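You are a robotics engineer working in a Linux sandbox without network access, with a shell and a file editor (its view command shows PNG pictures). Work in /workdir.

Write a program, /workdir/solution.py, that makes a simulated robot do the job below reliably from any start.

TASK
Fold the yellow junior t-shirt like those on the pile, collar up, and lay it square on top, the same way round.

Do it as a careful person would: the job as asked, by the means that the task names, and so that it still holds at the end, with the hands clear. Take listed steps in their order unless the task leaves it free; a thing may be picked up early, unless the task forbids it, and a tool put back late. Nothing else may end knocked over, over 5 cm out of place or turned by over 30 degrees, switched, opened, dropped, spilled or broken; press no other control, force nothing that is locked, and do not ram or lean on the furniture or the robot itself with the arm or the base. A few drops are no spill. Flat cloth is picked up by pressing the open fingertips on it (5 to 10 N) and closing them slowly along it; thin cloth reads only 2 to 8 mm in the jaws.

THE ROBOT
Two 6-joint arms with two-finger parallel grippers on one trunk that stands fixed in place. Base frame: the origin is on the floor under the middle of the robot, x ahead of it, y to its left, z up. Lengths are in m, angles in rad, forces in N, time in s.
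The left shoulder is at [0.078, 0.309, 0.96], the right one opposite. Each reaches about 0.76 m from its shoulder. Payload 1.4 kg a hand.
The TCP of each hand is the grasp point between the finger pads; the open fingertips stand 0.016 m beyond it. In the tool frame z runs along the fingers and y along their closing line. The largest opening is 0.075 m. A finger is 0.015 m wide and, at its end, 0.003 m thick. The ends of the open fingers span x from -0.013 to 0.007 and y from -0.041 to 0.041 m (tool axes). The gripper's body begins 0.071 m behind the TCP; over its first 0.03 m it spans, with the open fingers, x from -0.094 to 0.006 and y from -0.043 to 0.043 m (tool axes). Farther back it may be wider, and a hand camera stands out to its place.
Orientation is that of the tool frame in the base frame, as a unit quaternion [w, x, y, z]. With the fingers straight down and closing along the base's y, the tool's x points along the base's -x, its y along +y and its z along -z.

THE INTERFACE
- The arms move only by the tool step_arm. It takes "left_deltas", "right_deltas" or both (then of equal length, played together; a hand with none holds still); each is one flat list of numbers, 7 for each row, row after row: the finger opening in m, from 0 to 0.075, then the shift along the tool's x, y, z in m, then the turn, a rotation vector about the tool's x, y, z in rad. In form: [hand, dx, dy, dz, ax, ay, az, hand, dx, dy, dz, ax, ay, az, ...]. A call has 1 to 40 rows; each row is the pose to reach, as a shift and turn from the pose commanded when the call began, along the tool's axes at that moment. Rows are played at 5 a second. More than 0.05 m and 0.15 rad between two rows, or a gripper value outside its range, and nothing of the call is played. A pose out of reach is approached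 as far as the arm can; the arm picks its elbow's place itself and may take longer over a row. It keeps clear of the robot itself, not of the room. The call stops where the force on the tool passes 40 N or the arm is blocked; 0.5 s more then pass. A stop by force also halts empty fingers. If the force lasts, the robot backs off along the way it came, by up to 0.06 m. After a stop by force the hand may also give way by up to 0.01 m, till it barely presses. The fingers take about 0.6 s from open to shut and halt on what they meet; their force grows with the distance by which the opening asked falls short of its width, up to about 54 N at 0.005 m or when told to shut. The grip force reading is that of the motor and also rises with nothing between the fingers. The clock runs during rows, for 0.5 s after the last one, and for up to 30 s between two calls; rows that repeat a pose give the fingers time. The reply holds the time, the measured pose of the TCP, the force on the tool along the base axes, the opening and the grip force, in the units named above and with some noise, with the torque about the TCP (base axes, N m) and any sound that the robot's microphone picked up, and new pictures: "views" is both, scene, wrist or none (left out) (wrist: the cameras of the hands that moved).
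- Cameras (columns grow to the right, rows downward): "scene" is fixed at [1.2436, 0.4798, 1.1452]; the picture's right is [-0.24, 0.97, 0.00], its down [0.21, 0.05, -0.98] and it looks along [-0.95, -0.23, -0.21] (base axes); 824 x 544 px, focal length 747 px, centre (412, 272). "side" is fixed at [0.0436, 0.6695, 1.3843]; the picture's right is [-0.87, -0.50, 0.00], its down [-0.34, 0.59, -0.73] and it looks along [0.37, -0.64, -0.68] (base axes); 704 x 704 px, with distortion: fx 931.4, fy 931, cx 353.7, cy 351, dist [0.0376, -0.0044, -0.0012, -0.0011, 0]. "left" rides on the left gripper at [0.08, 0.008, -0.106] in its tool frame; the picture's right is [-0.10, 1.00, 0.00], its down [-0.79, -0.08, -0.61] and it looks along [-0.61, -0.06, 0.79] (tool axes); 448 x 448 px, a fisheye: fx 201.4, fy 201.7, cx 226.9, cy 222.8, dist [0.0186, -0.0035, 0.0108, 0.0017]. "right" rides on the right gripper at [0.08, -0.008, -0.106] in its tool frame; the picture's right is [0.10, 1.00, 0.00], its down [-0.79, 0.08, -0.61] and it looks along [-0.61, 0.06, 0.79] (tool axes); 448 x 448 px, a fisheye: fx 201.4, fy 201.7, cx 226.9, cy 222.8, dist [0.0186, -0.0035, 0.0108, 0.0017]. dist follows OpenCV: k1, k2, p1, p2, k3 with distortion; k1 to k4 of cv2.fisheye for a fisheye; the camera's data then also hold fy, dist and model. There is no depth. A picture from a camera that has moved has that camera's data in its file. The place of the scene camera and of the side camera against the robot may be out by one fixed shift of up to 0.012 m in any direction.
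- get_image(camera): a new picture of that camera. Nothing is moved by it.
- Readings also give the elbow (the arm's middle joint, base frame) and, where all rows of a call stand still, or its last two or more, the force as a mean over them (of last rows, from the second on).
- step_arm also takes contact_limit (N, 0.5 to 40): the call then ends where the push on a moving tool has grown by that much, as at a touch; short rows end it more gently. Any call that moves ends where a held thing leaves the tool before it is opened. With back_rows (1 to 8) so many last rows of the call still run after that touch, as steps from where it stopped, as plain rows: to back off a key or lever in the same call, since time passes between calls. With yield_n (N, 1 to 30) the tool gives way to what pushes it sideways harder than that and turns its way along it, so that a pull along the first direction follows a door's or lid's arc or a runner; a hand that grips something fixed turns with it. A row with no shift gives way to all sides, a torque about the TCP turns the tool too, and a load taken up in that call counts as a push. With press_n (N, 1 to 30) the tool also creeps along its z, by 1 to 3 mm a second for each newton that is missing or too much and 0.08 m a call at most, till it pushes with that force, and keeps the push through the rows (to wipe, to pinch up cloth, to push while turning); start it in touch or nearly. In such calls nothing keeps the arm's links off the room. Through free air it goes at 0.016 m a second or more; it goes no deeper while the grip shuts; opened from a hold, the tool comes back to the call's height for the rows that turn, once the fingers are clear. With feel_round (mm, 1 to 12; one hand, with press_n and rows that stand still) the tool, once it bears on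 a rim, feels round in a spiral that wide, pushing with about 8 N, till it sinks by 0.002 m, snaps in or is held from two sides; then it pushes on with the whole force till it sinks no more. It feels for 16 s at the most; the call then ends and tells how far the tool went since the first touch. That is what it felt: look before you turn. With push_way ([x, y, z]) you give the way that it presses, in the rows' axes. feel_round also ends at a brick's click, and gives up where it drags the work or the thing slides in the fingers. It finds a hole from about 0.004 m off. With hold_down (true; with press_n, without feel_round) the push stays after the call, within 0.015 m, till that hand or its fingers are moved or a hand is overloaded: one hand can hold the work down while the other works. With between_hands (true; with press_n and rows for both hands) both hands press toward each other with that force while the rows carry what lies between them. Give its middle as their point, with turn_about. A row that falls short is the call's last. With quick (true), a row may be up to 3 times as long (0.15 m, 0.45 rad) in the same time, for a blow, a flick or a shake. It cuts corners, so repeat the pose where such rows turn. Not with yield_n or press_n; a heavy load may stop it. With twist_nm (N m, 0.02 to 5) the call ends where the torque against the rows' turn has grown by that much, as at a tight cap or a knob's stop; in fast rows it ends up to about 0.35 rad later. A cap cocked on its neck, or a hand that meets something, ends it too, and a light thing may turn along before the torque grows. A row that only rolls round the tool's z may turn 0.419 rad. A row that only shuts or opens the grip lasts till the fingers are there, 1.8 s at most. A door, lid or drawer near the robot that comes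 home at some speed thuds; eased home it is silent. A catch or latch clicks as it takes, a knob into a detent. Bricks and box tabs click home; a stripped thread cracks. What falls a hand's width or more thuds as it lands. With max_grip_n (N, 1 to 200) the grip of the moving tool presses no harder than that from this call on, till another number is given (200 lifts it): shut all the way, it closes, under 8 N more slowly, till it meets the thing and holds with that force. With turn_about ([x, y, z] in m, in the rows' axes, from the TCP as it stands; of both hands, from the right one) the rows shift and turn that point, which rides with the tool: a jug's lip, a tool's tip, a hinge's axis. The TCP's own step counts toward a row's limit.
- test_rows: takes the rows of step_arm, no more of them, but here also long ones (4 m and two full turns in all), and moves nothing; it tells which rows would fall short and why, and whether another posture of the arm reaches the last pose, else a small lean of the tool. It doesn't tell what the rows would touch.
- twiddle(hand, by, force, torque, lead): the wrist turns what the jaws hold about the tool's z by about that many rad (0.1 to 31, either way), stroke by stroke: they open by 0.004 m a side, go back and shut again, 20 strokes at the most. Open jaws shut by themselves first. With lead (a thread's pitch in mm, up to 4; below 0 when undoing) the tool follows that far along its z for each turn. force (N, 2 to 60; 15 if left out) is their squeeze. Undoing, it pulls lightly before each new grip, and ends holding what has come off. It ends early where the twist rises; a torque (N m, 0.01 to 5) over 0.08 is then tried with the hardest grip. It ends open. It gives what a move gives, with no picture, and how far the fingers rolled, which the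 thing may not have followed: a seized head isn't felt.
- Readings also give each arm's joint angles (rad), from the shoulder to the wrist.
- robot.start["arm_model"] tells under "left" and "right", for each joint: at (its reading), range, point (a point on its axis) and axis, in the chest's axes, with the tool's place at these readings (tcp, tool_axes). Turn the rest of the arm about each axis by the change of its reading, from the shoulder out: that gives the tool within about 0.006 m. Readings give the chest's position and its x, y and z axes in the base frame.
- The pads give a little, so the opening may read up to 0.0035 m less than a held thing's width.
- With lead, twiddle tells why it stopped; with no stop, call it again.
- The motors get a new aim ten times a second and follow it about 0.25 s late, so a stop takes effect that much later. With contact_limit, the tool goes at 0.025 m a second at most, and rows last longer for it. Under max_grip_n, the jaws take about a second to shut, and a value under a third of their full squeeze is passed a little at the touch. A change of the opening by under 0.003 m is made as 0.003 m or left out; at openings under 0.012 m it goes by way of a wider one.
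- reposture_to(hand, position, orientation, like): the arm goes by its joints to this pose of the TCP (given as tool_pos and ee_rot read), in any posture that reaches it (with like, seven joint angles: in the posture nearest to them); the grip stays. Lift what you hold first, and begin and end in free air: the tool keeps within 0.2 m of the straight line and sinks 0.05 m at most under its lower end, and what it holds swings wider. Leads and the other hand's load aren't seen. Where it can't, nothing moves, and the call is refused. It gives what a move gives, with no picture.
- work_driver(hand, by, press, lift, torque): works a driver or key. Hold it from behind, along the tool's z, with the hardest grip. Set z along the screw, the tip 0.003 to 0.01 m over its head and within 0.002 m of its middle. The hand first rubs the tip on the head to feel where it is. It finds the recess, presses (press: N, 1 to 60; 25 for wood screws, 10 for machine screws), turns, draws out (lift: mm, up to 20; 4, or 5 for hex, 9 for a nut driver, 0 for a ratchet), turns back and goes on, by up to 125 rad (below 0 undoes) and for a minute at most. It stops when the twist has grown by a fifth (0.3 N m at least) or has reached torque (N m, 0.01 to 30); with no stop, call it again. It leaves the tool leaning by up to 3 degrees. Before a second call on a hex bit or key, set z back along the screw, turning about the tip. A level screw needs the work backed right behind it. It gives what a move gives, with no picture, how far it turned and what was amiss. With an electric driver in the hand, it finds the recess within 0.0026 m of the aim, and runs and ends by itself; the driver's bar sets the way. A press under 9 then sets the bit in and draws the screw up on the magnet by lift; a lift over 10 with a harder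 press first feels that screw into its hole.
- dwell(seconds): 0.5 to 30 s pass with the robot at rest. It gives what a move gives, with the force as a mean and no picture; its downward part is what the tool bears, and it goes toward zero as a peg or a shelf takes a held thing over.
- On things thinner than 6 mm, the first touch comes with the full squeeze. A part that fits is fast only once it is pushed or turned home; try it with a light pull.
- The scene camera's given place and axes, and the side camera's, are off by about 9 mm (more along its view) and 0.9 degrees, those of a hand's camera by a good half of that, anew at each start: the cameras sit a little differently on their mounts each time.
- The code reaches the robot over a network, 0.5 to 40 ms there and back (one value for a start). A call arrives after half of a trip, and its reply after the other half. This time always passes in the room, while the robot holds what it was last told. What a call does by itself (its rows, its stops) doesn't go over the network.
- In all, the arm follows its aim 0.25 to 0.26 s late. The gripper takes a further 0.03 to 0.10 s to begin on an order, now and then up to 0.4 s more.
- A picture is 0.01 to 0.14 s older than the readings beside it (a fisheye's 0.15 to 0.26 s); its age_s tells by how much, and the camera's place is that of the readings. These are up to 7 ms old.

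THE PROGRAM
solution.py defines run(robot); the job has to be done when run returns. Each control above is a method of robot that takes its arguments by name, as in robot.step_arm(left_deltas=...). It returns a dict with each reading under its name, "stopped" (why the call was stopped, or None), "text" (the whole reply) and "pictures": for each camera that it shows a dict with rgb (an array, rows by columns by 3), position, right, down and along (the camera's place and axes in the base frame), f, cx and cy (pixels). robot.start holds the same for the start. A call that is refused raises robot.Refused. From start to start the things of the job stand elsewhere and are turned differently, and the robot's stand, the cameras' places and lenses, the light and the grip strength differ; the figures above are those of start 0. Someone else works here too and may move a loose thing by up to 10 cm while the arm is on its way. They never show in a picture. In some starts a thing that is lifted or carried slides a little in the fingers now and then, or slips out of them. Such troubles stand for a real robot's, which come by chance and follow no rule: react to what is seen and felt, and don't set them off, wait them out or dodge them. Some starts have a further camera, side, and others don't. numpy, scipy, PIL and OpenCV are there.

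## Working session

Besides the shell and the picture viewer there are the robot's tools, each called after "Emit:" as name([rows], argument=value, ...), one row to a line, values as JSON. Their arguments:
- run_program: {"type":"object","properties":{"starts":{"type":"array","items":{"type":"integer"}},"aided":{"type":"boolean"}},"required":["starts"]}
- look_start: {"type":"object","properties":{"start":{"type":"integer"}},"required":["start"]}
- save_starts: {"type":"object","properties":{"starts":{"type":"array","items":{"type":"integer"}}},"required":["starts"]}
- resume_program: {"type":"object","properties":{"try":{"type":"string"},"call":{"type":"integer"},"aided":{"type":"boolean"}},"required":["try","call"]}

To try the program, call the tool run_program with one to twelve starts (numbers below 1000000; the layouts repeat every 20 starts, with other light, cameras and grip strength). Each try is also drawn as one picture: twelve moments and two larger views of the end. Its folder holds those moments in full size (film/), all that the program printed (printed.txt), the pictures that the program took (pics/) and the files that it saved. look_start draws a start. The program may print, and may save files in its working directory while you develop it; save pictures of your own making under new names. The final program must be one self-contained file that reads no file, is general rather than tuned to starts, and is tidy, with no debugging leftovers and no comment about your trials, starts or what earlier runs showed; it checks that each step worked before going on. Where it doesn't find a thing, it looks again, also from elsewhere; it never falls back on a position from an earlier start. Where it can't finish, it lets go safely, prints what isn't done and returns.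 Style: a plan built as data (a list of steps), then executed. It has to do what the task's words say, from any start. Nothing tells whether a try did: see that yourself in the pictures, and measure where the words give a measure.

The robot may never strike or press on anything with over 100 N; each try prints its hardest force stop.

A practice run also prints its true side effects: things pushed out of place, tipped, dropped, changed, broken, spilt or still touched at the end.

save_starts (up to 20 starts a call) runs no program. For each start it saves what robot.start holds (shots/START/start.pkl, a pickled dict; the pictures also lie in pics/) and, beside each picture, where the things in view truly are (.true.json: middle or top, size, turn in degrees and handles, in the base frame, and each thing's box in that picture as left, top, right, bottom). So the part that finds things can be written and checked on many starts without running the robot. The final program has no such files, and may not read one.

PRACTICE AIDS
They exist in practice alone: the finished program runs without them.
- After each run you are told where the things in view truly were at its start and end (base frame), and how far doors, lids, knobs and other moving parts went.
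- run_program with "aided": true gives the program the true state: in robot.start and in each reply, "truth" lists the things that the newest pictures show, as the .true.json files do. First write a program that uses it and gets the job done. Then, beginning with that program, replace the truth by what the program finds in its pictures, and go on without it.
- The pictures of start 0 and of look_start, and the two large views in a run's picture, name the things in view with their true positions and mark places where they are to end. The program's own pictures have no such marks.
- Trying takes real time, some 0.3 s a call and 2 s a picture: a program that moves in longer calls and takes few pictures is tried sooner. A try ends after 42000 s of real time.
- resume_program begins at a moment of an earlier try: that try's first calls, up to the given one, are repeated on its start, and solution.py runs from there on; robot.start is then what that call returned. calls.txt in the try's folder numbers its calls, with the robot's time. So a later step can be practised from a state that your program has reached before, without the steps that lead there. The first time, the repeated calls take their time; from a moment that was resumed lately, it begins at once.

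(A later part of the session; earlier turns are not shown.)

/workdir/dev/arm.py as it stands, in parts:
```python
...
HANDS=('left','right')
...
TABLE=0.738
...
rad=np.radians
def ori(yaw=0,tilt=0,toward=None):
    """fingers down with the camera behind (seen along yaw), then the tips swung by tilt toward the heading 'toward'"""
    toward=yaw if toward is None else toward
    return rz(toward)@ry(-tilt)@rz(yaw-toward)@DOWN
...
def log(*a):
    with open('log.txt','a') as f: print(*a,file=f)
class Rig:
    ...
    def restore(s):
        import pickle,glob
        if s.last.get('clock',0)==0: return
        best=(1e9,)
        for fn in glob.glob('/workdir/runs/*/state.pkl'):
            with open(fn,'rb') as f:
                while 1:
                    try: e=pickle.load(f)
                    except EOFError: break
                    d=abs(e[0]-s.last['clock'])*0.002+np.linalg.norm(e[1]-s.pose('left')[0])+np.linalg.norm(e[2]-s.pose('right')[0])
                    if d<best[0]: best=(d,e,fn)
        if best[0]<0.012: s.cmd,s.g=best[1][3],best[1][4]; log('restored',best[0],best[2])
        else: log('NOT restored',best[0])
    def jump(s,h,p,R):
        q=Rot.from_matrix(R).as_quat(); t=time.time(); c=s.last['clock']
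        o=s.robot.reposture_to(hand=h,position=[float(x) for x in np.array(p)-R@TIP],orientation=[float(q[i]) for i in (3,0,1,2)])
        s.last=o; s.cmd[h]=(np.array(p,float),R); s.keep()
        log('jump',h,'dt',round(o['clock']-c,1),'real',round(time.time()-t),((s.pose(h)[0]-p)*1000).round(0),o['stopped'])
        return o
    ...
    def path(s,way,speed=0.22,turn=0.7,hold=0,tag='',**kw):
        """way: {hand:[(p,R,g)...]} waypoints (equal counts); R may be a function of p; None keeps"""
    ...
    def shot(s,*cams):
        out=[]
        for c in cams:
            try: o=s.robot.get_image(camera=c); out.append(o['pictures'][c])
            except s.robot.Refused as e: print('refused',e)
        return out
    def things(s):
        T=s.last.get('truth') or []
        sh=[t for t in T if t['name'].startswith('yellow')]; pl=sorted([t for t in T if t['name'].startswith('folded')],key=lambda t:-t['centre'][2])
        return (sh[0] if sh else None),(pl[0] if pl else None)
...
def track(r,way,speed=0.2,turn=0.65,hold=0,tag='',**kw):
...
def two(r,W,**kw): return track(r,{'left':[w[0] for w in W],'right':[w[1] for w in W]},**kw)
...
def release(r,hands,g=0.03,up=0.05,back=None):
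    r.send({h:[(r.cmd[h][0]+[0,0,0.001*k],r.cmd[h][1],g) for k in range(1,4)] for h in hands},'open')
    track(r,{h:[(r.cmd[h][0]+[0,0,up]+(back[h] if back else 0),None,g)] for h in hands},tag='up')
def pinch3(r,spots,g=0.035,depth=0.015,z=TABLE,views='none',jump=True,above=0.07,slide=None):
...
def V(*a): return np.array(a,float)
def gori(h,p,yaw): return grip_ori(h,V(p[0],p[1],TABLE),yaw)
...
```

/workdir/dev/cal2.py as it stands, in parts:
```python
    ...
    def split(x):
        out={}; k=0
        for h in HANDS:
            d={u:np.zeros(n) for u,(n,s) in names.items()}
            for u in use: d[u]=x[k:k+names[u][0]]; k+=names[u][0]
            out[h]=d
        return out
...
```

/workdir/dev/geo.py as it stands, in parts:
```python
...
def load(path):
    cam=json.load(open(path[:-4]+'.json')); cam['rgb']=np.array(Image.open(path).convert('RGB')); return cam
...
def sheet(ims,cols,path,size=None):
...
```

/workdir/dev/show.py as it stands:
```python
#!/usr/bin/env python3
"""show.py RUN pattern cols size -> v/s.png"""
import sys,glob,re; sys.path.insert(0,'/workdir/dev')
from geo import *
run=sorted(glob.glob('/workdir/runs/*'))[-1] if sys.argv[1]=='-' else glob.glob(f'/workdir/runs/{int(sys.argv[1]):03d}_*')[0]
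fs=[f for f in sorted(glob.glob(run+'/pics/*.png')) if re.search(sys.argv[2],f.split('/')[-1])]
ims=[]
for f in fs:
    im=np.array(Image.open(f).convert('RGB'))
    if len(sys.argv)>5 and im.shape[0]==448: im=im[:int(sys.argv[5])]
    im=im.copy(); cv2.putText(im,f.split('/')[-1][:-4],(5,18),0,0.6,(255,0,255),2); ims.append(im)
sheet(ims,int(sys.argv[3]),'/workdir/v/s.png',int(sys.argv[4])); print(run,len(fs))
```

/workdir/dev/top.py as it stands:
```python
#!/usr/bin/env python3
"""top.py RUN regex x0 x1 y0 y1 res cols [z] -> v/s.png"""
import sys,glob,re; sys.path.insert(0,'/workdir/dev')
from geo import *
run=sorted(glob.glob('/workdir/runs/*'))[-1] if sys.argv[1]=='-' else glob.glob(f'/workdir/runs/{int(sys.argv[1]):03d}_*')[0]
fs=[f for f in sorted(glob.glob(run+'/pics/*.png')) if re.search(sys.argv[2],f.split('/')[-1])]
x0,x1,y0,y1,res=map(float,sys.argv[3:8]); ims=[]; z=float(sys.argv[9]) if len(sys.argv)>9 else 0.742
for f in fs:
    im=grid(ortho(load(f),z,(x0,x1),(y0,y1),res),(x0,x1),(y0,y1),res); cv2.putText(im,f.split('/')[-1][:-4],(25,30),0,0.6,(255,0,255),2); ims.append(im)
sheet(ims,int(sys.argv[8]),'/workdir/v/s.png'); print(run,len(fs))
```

```bash
cd /workdir; cat runs/021_start16/log.txt | cut -c1-220 | grep -v 'F \[' | tail -n 36; rm v/s.png; python dev/show.py 21 '0(59|6).*(scene)' 3 560 330; tail -2 runs/021_start16/calls.txt
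```

```text
restored 0.00023045959116413964 /workdir/runs/019_start16/state.pkl
[1]  t=99.4 real=5 rows=1 stop=None
      T own [[0.449, -0.081, 0.851], [0.43, -0.128, 1.067], [0.442, 0.176, 1.018], [0.372, 0.213, 0.797]] neck [0.421, 0.281, 1.037] open 0.2 top 1.136
[2] shake t=102.7 real=22 rows=14 stop=None
      T own [[0.46, -0.081, 0.862], [0.433, -0.131, 1.078], [0.438, 0.178, 1.017], [0.367, 0.21, 0.799]] neck [0.422, 0.274, 1.039] open 0.2 top 1.139
[3]  t=104.5 real=10 rows=6 stop=None
      T own [[0.46, -0.084, 0.859], [0.43, -0.133, 1.076], [0.438, 0.177, 1.011], [0.374, 0.209, 0.798]] neck [0.413, 0.276, 1.04] open 0.18 top 1.138
[4]  t=106.4 real=11 rows=7 stop=None
      T own [[0.448, -0.068, 0.851], [0.43, -0.127, 1.076], [0.419, 0.178, 1.018], [0.354, 0.217, 0.805]] neck [0.413, 0.271, 1.04] open 0.17 top 1.142
[5]  t=108.4 real=10 rows=7 stop=None
      T own [[0.381, -0.079, 0.843], [0.348, -0.131, 1.053], [0.347, 0.184, 0.996], [0.298, 0.213, 0.781]] neck [0.333, 0.279, 1.026] open 0.19 top 1.122
[6]  t=110.3 real=10 rows=7 stop=None
      T own [[0.525, -0.083, 0.832], [0.512, -0.112, 1.055], [0.498, 0.2, 0.98], [0.436, 0.212, 0.776]] neck [0.485, 0.263, 1.02] open 0.19 top 1.115
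[7]  t=111.9 real=9 rows=5 stop=None
      T own [[0.462, -0.083, 0.841], [0.417, -0.134, 1.049], [0.42, 0.182, 0.992], [0.359, 0.207, 0.779]] neck [0.414, 0.263, 1.02] open 0.21 top 1.119
/workdir/runs/021_start16 7
45 110.3 s step_arm
46 111.9 s step_arm
```

View /workdir/v/s.png

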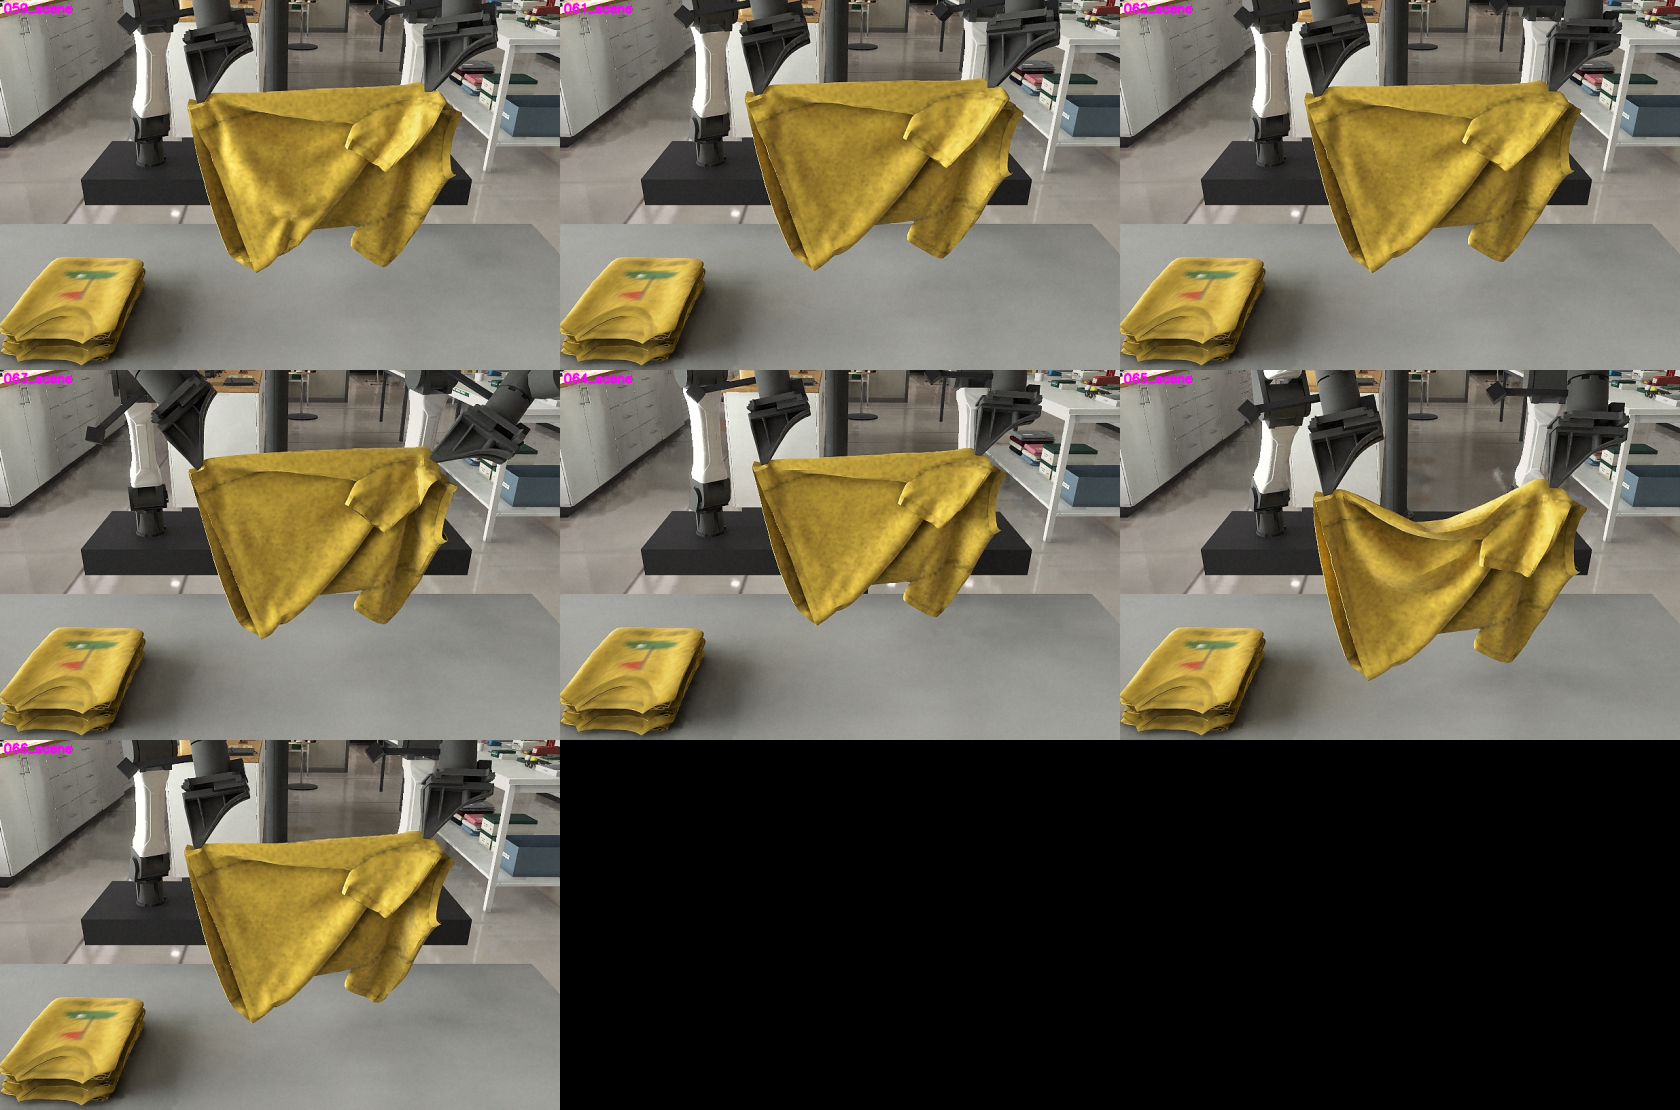

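```bash
cd /workdir
rm v/s.png; python dev/top.py 20 '065_(left|right|scene)' 0.2 0.65 -0.2 0.35 0.001 3
```

```text
/workdir/runs/020_start16 3
```

View /workdir/v/s.png

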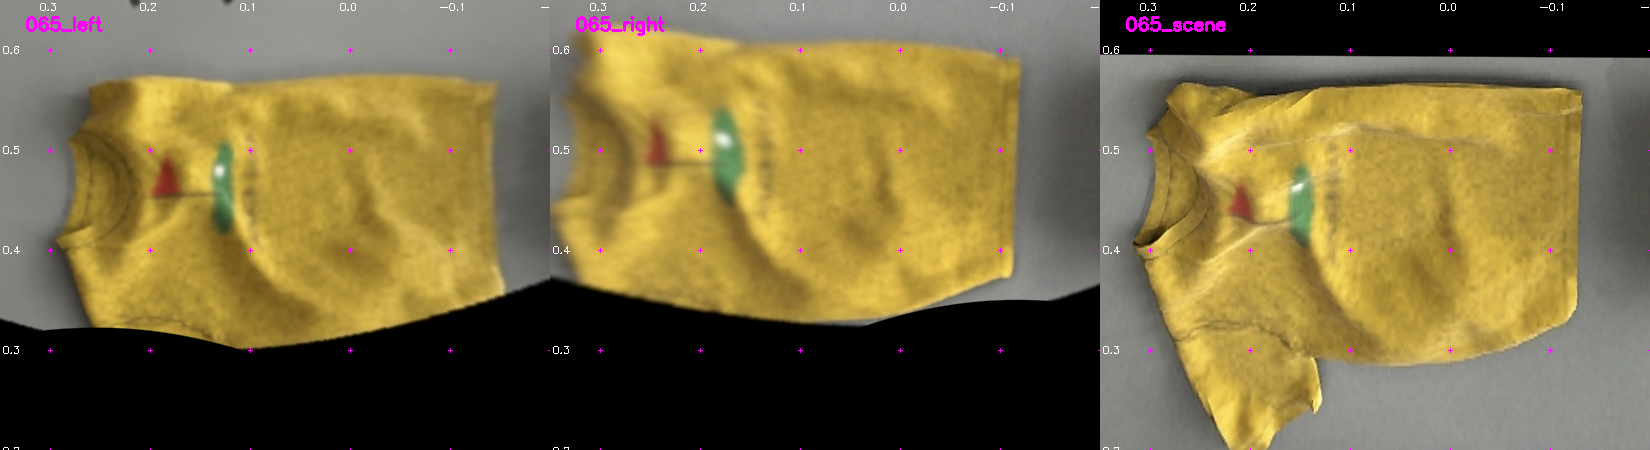

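```bash
cd /workdir; cat > solution.py <<'EOF'
import sys; sys.path.insert(0,'/workdir/dev')
from arm import *
def run(robot):
    r=Rig(robot)
    L,Rr=V(0.372,0.255,0),V(0.372,-0.112,0)
    o=pinch3(r,{'left':(L,gori('left',L,rad(-90))),'right':(Rr,gori('right',Rr,rad(90)))},g=0.03,views='wrist')
    if o<0.001: return
    def both(dx,h,g=0): return (L+V(dx,0.003,TABLE+h),ori(rad(-90)),g),(Rr+V(dx,-0.003,TABLE+h),ori(rad(90)),g)
    two(r,[both(0.02,.06),both(.06,.11),both(.12,.155)],views='scene',hold=2)
    two(r,[both(0.08,.12),both(.02,.06),both(-.03,.02),both(-.04,.015)],views='scene',speed=0.15)
    release(r,HANDS)
    two(r,[((V(.4,.2,.95),ori(0),0.03),(V(.4,-.06,.95),ori(0),0.03))],views='both')
    log(r.things()[0])
EOF
```

```text
(no output)
```

Emit:
resume_program(try="020_start16", call=46, aided=true)

```text
start 16: the program ran to its end; ended at 128 s after 10 calls; force stops 0; side effects: none; picture: runs/022_start16/film.png
truly, at the start (base frame, m): yellow junior t-shirt middle [0.409, -0.032, 0.77], its own corners (two of the hem, then the upper outer ends) [[0.375, -0.045, 0.742], [0.421, -0.053, 0.742], [0.47, -0.1, 0.741], [0.378, 0.058, 0.741]], the middle of its top edge [0.466, 0.0, 0.741], 21% lying open; folded yellow t-shirt middle [0.485, -0.338, 0.792], turned -94.0 degrees; folded yellow t-shirt middle [0.484, -0.34, 0.771], turned -92.0 degrees; folded yellow t-shirt middle [0.49, -0.347, 0.75], turned -95.0 degrees
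truly, at the end (base frame, m): yellow junior t-shirt middle [0.436, 0.099, 0.748], its own corners (two of the hem, then the upper outer ends) [[0.36, -0.108, 0.749], [0.506, -0.132, 0.742], [0.485, 0.172, 0.748], [0.406, 0.209, 0.75]], the middle of its top edge [0.435, 0.291, 0.742], 67% lying open; folded yellow t-shirt middle [0.485, -0.338, 0.792], turned -94.0 degrees; folded yellow t-shirt middle [0.484, -0.34, 0.771], turned -92.0 degrees; folded yellow t-shirt middle [0.49, -0.347, 0.75], turned -95.0 degrees
```

```bash
cd /workdir; cat runs/022_start16/log.txt | cut -c1-420 | tail -n 22; rm v/s.png; python dev/show.py 22 '0(7).*(scene|left|right)' 3 560 330; tail -2 runs/022_start16/calls.txt
```

```text
     right [ 0.383 -0.11   0.74 ] err [13.  4. 17.] rot 2.9 F [-1.4, -0.5, 8.5] open 0.0026 49.9
      T own [[0.405, -0.09, 0.742], [0.524, -0.128, 0.742], [0.488, 0.175, 0.747], [0.246, 0.212, 0.749]] neck [0.473, 0.285, 0.742] open 0.72 top 0.778
[4]  t=120.3 real=19 rows=8 stop=None
     left [0.494 0.26  0.896] err [2. 2. 3.] rot 0.7 F [-4.91, 0.14, -1.37] open 0.0024 49.6
     right [ 0.495 -0.116  0.898] err [ 3. -1.  5.] rot 1.0 F [-5.97, -2.86, -1.71] open 0.0026 50.2
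      T own [[0.498, -0.1, 0.871], [0.523, -0.129, 0.742], [0.488, 0.174, 0.748], [0.446, 0.213, 0.779]] neck [0.529, 0.289, 0.808] open 0.39 top 0.914
[5]  t=122.5 real=26 rows=8 stop=None
     left [0.334 0.258 0.753] err [ 2.  0. -0.] rot 0.3 F [2.3, -0.8, -2.1] open 0.0024 50.1
     right [ 0.334 -0.116  0.75 ] err [ 2. -1. -3.] rot 0.5 F [3.1, 1.9, -0.7] open 0.0026 50.2
      T own [[0.355, -0.107, 0.748], [0.505, -0.132, 0.742], [0.484, 0.172, 0.748], [0.404, 0.209, 0.75]] neck [0.433, 0.29, 0.742] open 0.66 top 0.769
[6] open t=123.6 real=8 rows=3 stop=None
     left [0.332 0.26  0.754] err [-0.  2. -2.] rot 0.2 F [0.8, 0.3, -0.8] open 0.0304 0.0
     right [ 0.333 -0.116  0.751] err [ 1. -1. -5.] rot 0.2 F [2.3, 1.1, -1.3] open 0.0296 0.1
      T own [[0.36, -0.108, 0.749], [0.506, -0.132, 0.742], [0.485, 0.172, 0.748], [0.406, 0.209, 0.75]] neck [0.435, 0.291, 0.742] open 0.67 top 0.767
[7] up t=124.6 real=3 rows=2 stop=None
     left [0.327 0.261 0.803] err [-5.  3. -3.] rot 0.6 F [1.1, -0.1, -0.9] open 0.0304 0.0
     right [ 0.33  -0.118  0.798] err [-2. -3. -8.] rot 0.9 F [-2.0, -3.4, -2.0] open 0.0296 0.1
      T own [[0.36, -0.108, 0.749], [0.506, -0.132, 0.742], [0.485, 0.172, 0.748], [0.406, 0.209, 0.75]] neck [0.435, 0.291, 0.742] open 0.67 top 0.767
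[8]  t=127.8 real=3 rows=13 stop=None
     left [0.399 0.199 0.951] err [-1. -1.  1.] rot 0.9 F [-7.4, 0.9, -2.7] open 0.0304 0.1
     right [ 0.4   -0.059  0.948] err [ 0.  1. -2.] rot 0.7 F [-1.2, 0.5, -0.6] open 0.0296 0.1
{'name': 'yellow junior t-shirt', 'centre': [0.436, 0.099, 0.748], 'corners': [[0.558, 0.257, 0.75], [0.315, 0.267, 0.754], [0.328, -0.132, 0.754], [0.537, -0.141, 0.747]], 'top_z': 0.767, 'own_corners': [[0.36, -0.108, 0.749], [0.506, -0.132, 0.742], [0.485, 0.172, 0.748], [0.406, 0.209, 0.75]], 'lies_open': 0.67, 'neck': [0.435, 0.291, 0.742]}
/workdir/runs/022_start16 6
55 124.6 s step_arm
56 127.8 s step_arm
```

View /workdir/v/s.png

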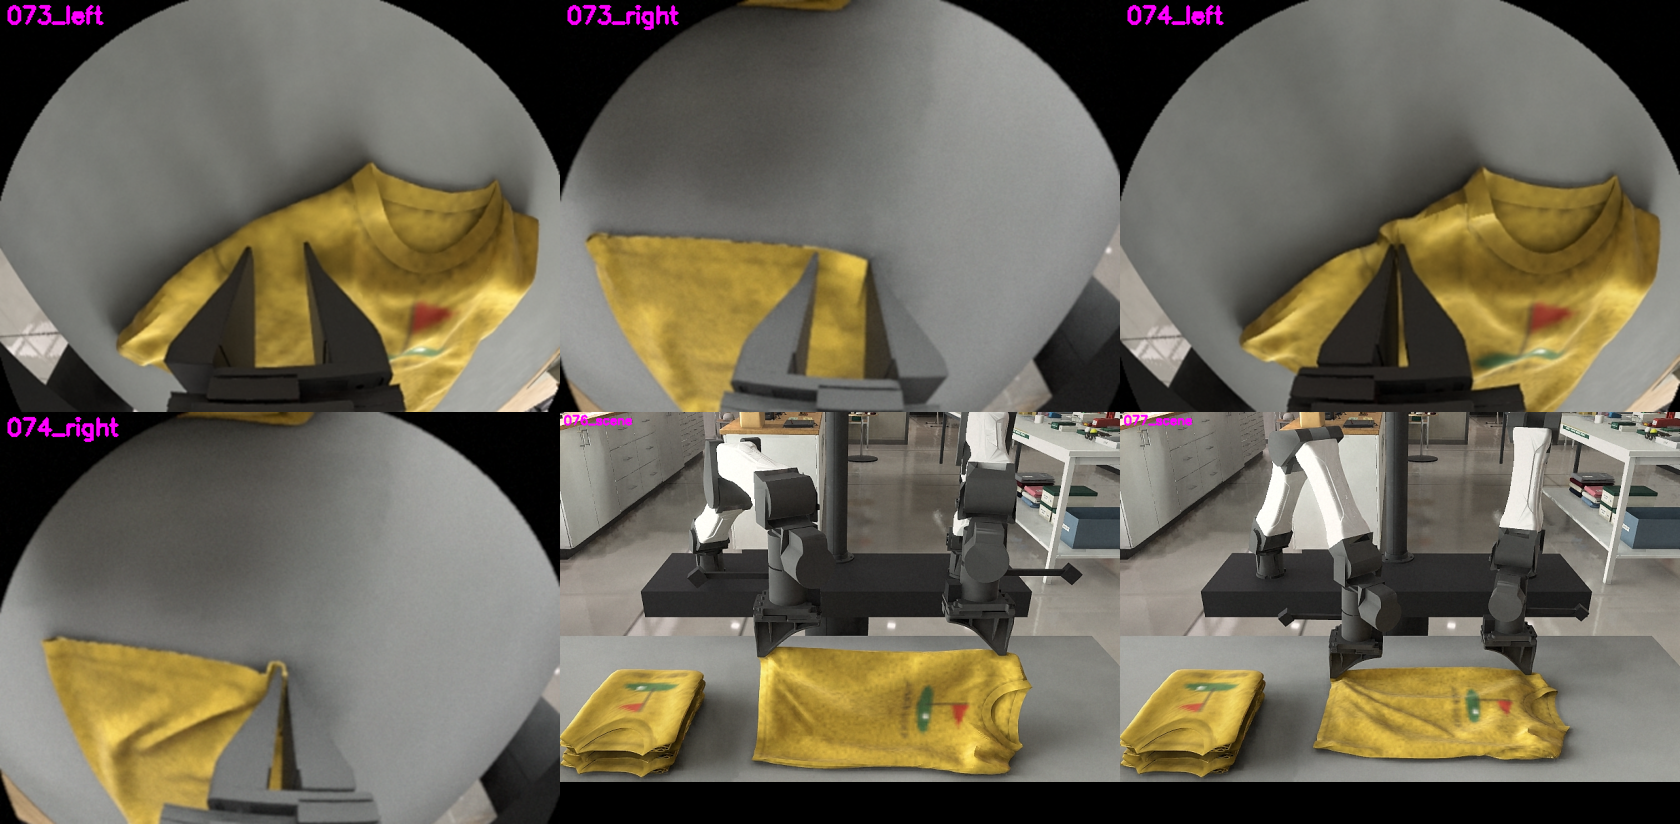

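```bash
cd /workdir
python dev/top.py 22 '08._(left|right|scene)' 0.25 0.62 -0.2 0.35 0.001 3; cp v/s.png v/a.png
cat > solution.py <<'EOF'
import sys; sys.path.insert(0,'/workdir/dev')
from arm import *
def run(robot):
    r=Rig(robot)
    r.jump('left',V(.35,.35,.93),ori(0))
    C=V(0.43,0.085,0)
    o=pinch3(r,{'right':(C,gori('right',C,rad(0)))},g=0.05,views='wrist',depth=0.012)
    if o<0.001: return
    track(r,{'right':[(C+V(0,0,.86),ori(0),0)]},views='scene',speed=0.12)
    track(r,{'right':[(C+V(0,0,1.06),ori(0),0)]},views='scene',speed=0.15,hold=2)
    track(r,{'right':[(V(.5,-.1,1.08),ori(rad(-45)),0),(V(.59,-.345,1.07),ori(rad(-94)),0)]},views='scene',speed=0.15,hold=3)
    r.shot('side')
EOF
```

```text
/workdir/runs/022_start16 3
```

Emit:
resume_program(try="022_start16", call=56, aided=true)

```text
start 16: the program ran to its end; ended at 143 s after 9 calls; force stops 0; side effects: junior tee is still touched; picture: runs/023_start16/film.png
truly, at the start (base frame, m): yellow junior t-shirt middle [0.409, -0.032, 0.77], its own corners (two of the hem, then the upper outer ends) [[0.375, -0.045, 0.742], [0.421, -0.053, 0.742], [0.47, -0.1, 0.741], [0.378, 0.058, 0.741]], the middle of its top edge [0.466, 0.0, 0.741], 21% lying open; folded yellow t-shirt middle [0.485, -0.338, 0.792], turned -94.0 degrees; folded yellow t-shirt middle [0.484, -0.34, 0.771], turned -92.0 degrees; folded yellow t-shirt middle [0.49, -0.347, 0.75], turned -95.0 degrees
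truly, at the end (base frame, m): yellow junior t-shirt middle [0.592, -0.33, 0.949], its own corners (two of the hem, then the upper outer ends) [[0.534, -0.313, 0.883], [0.585, -0.337, 0.839], [0.593, -0.344, 0.847], [0.575, -0.288, 0.86]], the middle of its top edge [0.64, -0.327, 0.844], 15% lying open; folded yellow t-shirt middle [0.485, -0.338, 0.792], turned -94.0 degrees; folded yellow t-shirt middle [0.484, -0.34, 0.771], turned -92.0 degrees; folded yellow t-shirt middle [0.49, -0.347, 0.75], turned -95.0 degrees; junior price sign middle [0.85, -0.47, 0.805], turned -90.0 degrees
```

```bash
cd /workdir; cat runs/023_start16/log.txt | cut -c1-220 | tail -n 22; rm v/s.png; ls runs/023_start16/pics/*png; python dev/show.py 23 '0(8[3-9]|9).*' 3 560 330; tail -2 runs/023_start16/calls.txt; python - <<'EOF'
import sys; sys.path.insert(0,'dev')
from geo import *
sheet([np.array(Image.open('v/a.png')),np.array(Image.open('v/s.png'))][::-1],1,'v/t.png')
a=np.array(Image.open('v/a.png')); s=np.array(Image.open('v/s.png'))
W=max(a.shape[1],s.shape[1]); f=lambda i:np.pad(i,((0,0),(0,W-i.shape[1]),(0,0)))
Image.fromarray(np.vstack([f(a),f(s)])).save('v/s.png')
EOF
```

```text
restored 0.0004741657386773975 /workdir/runs/022_start16/state.pkl
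jump left dt 1.0 real 1 [ 2.  1. -1.] None
   grip_ori right [0.43  0.085 0.738] cost 0.28 margin 0.13
jump right dt 1.1 real 1 [-3.  1. -1.] None
[1] hover t=131.0 real=2 rows=3 stop=None
     right [0.43  0.089 0.772] err [-0.  4.  9.] rot 1.2 F [2.2, 1.9, 1.5] open 0.0496 0.2
      T own [[0.36, -0.108, 0.749], [0.506, -0.132, 0.742], [0.485, 0.172, 0.748], [0.406, 0.209, 0.75]] neck [0.435, 0.291, 0.742] open 0.67 top 0.767
[2] press t=132.3 real=9 rows=4 stop=None
     right [0.432 0.09  0.749] err [ 2.  9. 32.] rot 1.8 F [0.4, 1.9, 10.7] open 0.0494 0.1
      T own [[0.361, -0.107, 0.75], [0.506, -0.132, 0.742], [0.485, 0.172, 0.748], [0.406, 0.209, 0.75]] neck [0.435, 0.291, 0.742] open 0.67 top 0.766
[3] close t=134.2 real=20 rows=6 stop=None
     right [0.436 0.095 0.75 ] err [ 5. 14. 27.] rot 3.2 F [-3.1, -3.1, 8.4] open 0.0048 49.7
      T own [[0.368, -0.083, 0.75], [0.497, -0.117, 0.742], [0.485, 0.171, 0.747], [0.41, 0.2, 0.749]] neck [0.439, 0.285, 0.742] open 0.62 top 0.767
[4]  t=136.0 real=16 rows=6 stop=None
     right [0.427 0.084 0.849] err [ -3.  -1. -11.] rot 1.3 F [1.4, 1.5, -0.7] open 0.0048 50.2
      T own [[0.347, -0.05, 0.75], [0.481, -0.083, 0.742], [0.47, 0.144, 0.748], [0.411, 0.167, 0.763]] neck [0.439, 0.251, 0.749] open 0.48 top 0.859
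[5]  t=138.3 real=18 rows=9 stop=None
     right [0.429 0.083 1.045] err [ -1.  -2. -15.] rot 2.6 F [1.68, 1.98, -0.31] open 0.0044 50.1
      T own [[0.411, 0.032, 0.846], [0.471, 0.049, 0.816], [0.47, 0.069, 0.829], [0.403, 0.081, 0.822]] neck [0.437, 0.1, 0.806] open 0.16 top 1.052
[6]  t=142.7 real=35 rows=19 stop=None
     right [ 0.587 -0.344  1.073] err [-3.  1.  3.] rot 1.4 F [0.65, -0.1, 1.39] open 0.0044 49.0
      T own [[0.532, -0.313, 0.884], [0.583, -0.337, 0.839], [0.591, -0.343, 0.847], [0.573, -0.29, 0.86]] neck [0.639, -0.326, 0.844] open 0.15 top 1.08
runs/023_start16/pics/083_left.png
runs/023_start16/pics/083_right.png
runs/023_start16/pics/083_scene.png
runs/023_start16/pics/087_right.png
runs/023_start16/pics/088_right.png
runs/023_start16/pics/089_scene.png
runs/023_start16/pics/090_scene.png
runs/023_start16/pics/091_scene.png
runs/023_start16/pics/092_side.png
/workdir/runs/023_start16 9
64 142.7 s step_arm
65 142.7 s get_image
```

View /workdir/v/s.png

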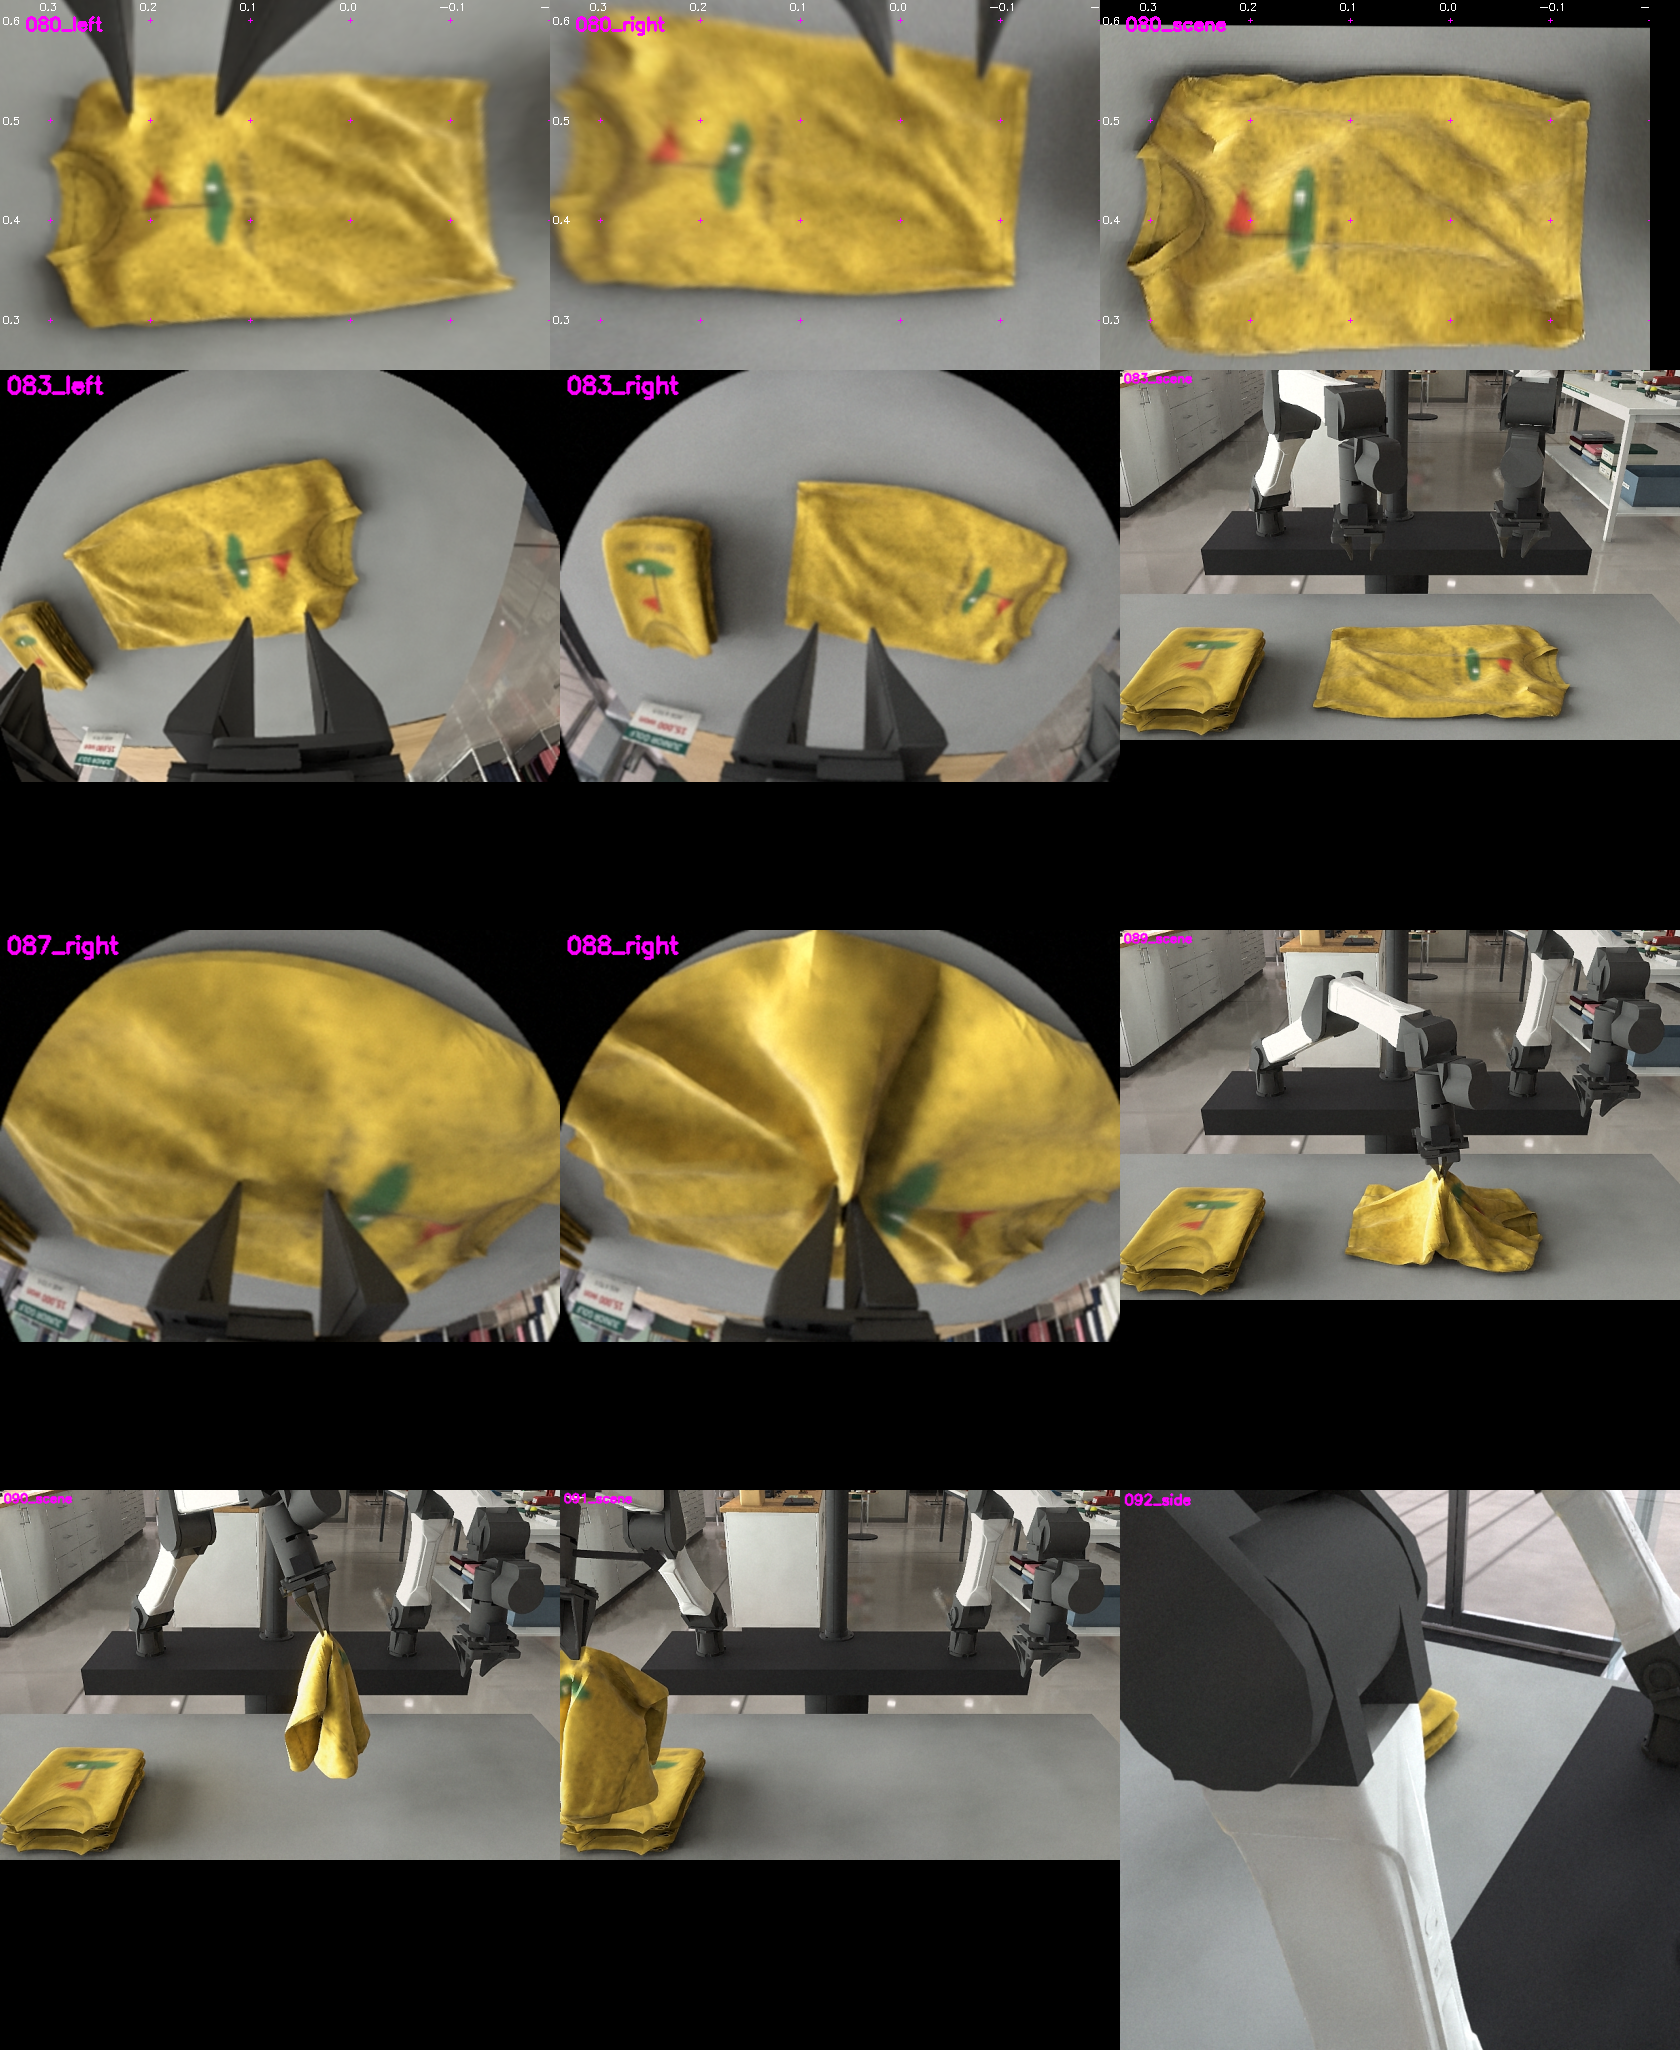

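```bash
cd /workdir; cat > solution.py <<'EOF'
import sys; sys.path.insert(0,'/workdir/dev')
from arm import *
def run(robot):
    r=Rig(robot)
    R=ori(rad(-94))
    track(r,{'right':[(V(.62,-.347,1.05),R,0),(V(.58,-.345,1.02),R,0),(V(.44,-.335,.88),R,0),(V(.375,-.33,.835),R,0)]},speed=0.15,hold=1)
    release(r,['right'])
    track(r,{'right':[(V(.42,-.33,.97),ori(0),0.03)]},views='both')
    log(r.things()[0])
EOF
```

```text
(no output)
```

Emit:
resume_program(try="023_start16", call=65, aided=true)

```text
start 16: the program ran to its end; ended at 151 s after 4 calls; force stops 0; side effects: none; picture: runs/024_start16/film.png
truly, at the start (base frame, m): yellow junior t-shirt middle [0.409, -0.032, 0.77], its own corners (two of the hem, then the upper outer ends) [[0.375, -0.045, 0.742], [0.421, -0.053, 0.742], [0.47, -0.1, 0.741], [0.378, 0.058, 0.741]], the middle of its top edge [0.466, 0.0, 0.741], 21% lying open; folded yellow t-shirt middle [0.485, -0.338, 0.792], turned -94.0 degrees; folded yellow t-shirt middle [0.484, -0.34, 0.771], turned -92.0 degrees; folded yellow t-shirt middle [0.49, -0.347, 0.75], turned -95.0 degrees
truly, at the end (base frame, m): yellow junior t-shirt middle [0.483, -0.321, 0.822], its own corners (two of the hem, then the upper outer ends) [[0.497, -0.292, 0.816], [0.565, -0.346, 0.812], [0.583, -0.348, 0.809], [0.549, -0.279, 0.811]], the middle of its top edge [0.602, -0.3, 0.803], 26% lying open; folded yellow t-shirt middle [0.485, -0.338, 0.792], turned -94.0 degrees; folded yellow t-shirt middle [0.484, -0.34, 0.771], turned -92.0 degrees; folded yellow t-shirt middle [0.49, -0.347, 0.75], turned -95.0 degrees
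```

```bash
cd /workdir; cat runs/024_start16/log.txt | cut -c1-420 | tail -n 4; rm v/s.png; ls runs/024_start16/pics/*png; python dev/show.py 24 '09[5-9].*(right|scene)' 2 660 330
```

```text
      T own [[0.497, -0.292, 0.816], [0.565, -0.346, 0.812], [0.583, -0.348, 0.809], [0.549, -0.279, 0.811]] neck [0.602, -0.3, 0.803] open 0.26 top 0.859
[4]  t=151.1 real=3 rows=13 stop=None
     right [ 0.419 -0.33   0.97 ] err [-1.  0.  0.] rot 0.9 F [-4.5, 1.5, -2.2] open 0.0302 0.2
{'name': 'yellow junior t-shirt', 'centre': [0.483, -0.321, 0.822], 'corners': [[0.435, -0.224, 0.802], [0.371, -0.349, 0.824], [0.572, -0.436, 0.818], [0.602, -0.3, 0.803]], 'top_z': 0.859, 'own_corners': [[0.497, -0.292, 0.816], [0.565, -0.346, 0.812], [0.583, -0.348, 0.809], [0.549, -0.279, 0.811]], 'lies_open': 0.26, 'neck': [0.602, -0.3, 0.803]}
runs/024_start16/pics/096_side.png
runs/024_start16/pics/100_right.png
runs/024_start16/pics/100_scene.pngTraceback (most recent call last):
  File "/workdir/dev/show.py", line 12, in <module>
    sheet(ims,int(sys.argv[3]),'/workdir/v/s.png',int(sys.argv[4])); print(run,len(fs))
    ~~~~~^^^^^^^^^^^^^^^^^^^^^^^^^^^^^^^^^^^^^^^^^^^^^^^^^^^^^^^^^^
  File "/workdir/dev/geo.py", line 40, in sheet
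    h=max(i.shape[0] for i in ims); w=max(i.shape[1] for i in ims)
ValueError: max() iterable argument is empty
```

View /workdir/v/s.png

```text
The path /workdir/v/s.png does not exist. Please provide a valid path.
```

```bash
cd /workdir; cat > dev/last.py <<'EOF'
#!/usr/bin/env python3
"""last.py RUN N cols size [regex]: the last N pictures"""
import sys,glob,re; sys.path.insert(0,'/workdir/dev')
from geo import *
a=sys.argv[1]
run=sorted(glob.glob('/workdir/runs/*'))[-1] if a=='-' else (glob.glob(f'/workdir/runs/{int(a):03d}_*')[0] if a.isdigit() else '/workdir/runs/'+a)
rx=sys.argv[5] if len(sys.argv)>5 else 'left|right|scene'
fs=[f for f in sorted(glob.glob(run+'/pics/*.png')) if re.search(rx,f.split('/')[-1])][-int(sys.argv[2]):]
ims=[]
for f in fs:
    im=np.array(Image.open(f).convert('RGB'))
    if im.shape[0]==448: im=im[:296]
    elif im.shape[0]==im.shape[1]: im=np.pad(im,((0,0),(0,int(im.shape[0]*.51)),(0,0)))
    im=im.copy(); cv2.putText(im,f.split('/')[-1][:-4],(5,18),0,0.6,(255,0,255),2); ims.append(im)
sheet(ims,int(sys.argv[3]),'/workdir/v/s.png',int(sys.argv[4])); print(run,len(fs))
EOF
python dev/last.py 24 2 2 660
```

```text
/workdir/runs/024_start16 2
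```

View /workdir/v/s.png

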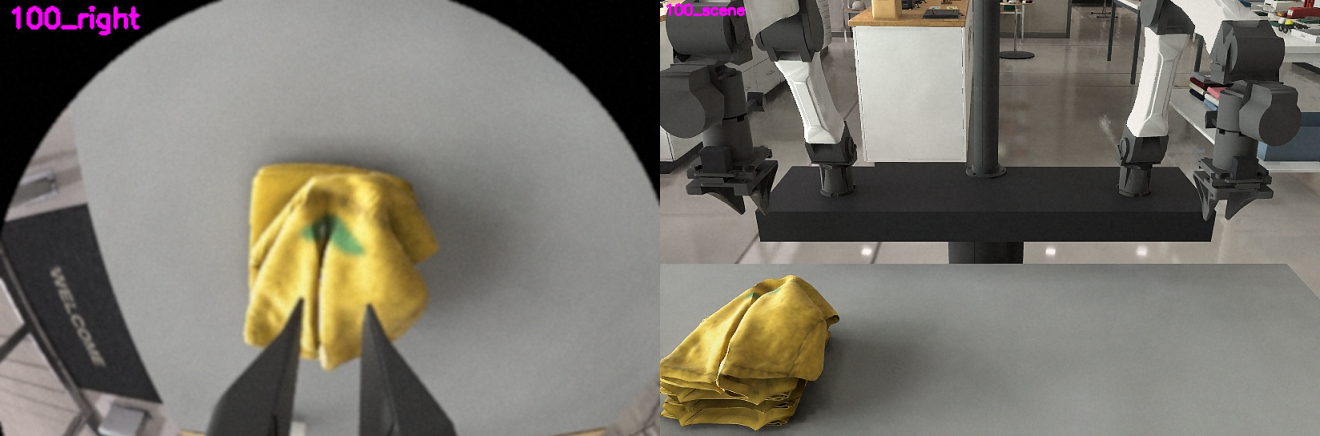

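```bash
cd /workdir
cat > dev/lay.py <<'EOF'
import json,glob,numpy as np
def layout(s):
    T=[]
    for f in glob.glob(f'/workdir/shots/{s}/pics/*.true.json'): T+=json.load(open(f))['things']
    sh=[t for t in T if t['name'].startswith('yellow')][0]
    pl=sorted([t for t in T if t['name'].startswith('folded')],key=lambda t:-t['centre'][2])[0]
    return sh,pl,T
if __name__=='__main__':
  for s in range(20):
    sh,pl,T=layout(s); c=np.array(pl['centre'][:2]); a=np.radians(pl['yaw']+90); u=np.array([np.cos(a),np.sin(a)]); v=np.array([-u[1],u[0]])
    K={'nl':c-.11*u+.085*v,'fl':c+.11*u+.085*v,'nr':c-.11*u-.085*v,'fr':c+.11*u-.085*v}
    L=np.array([.06,.3]); R=np.array([.06,-.3])
    sg=[t['centre'][:2] for t in T if 'sign' in t['name']]
    print(s,'heap',sh['centre'][:2],'pile',c,'dir %d'%np.degrees(a),'| L:',' '.join('%s %.2f'%(k,np.linalg.norm(p-L)) for k,p in K.items()),'| R:',' '.join('%s %.2f'%(k,np.linalg.norm(p-R)) for k,p in K.items()),sg[:1])
EOF
python dev/lay.py
```

```text
0 heap [0.365, 0.343] pile [0.538 0.168] dir 55 | L: nl 0.39 fl 0.47 nr 0.56 fr 0.62 | R: nl 0.55 fl 0.77 nr 0.59 fr 0.80 []
1 heap [0.387, -0.19] pile [ 0.47  -0.466] dir 7 | L: nl 0.75 fl 0.84 nr 0.92 fr 0.99 | R: nl 0.31 fl 0.51 nr 0.41 fr 0.58 []
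2 heap [0.389, 0.029] pile [ 0.436 -0.319] dir -24 | L: nl 0.59 fl 0.78 nr 0.70 fr 0.86 | R: nl 0.33 fl 0.51 nr 0.25 fr 0.46 []
3 heap [0.59, -0.16] pile [ 0.514 -0.533] dir -12 | L: nl 0.81 fl 0.97 nr 0.95 fr 1.09 | R: nl 0.39 fl 0.60 nr 0.44 fr 0.64 []Traceback (most recent call last):
  File "/workdir/dev/lay.py", line 10, in <module>
    sh,pl,T=layout(s); c=np.array(pl['centre'][:2]); a=np.radians(pl['yaw']+90); u=np.array([np.cos(a),np.sin(a)]); v=np.array([-u[1],u[0]])
            ~~~~~~^^^
  File "/workdir/dev/lay.py", line 6, in layout
    pl=sorted([t for t in T if t['name'].startswith('folded')],key=lambda t:-t['centre'][2])[0]
       ~~~~~~~~~~~~~~~~~~~~~~~~~~~~~~~~~~~~~~~~~~~~~~~~~~~~~~~~~~~~~~~~~~~~~~~~~~~~~~~~~~~~~^^^
IndexError: list index out of range
```

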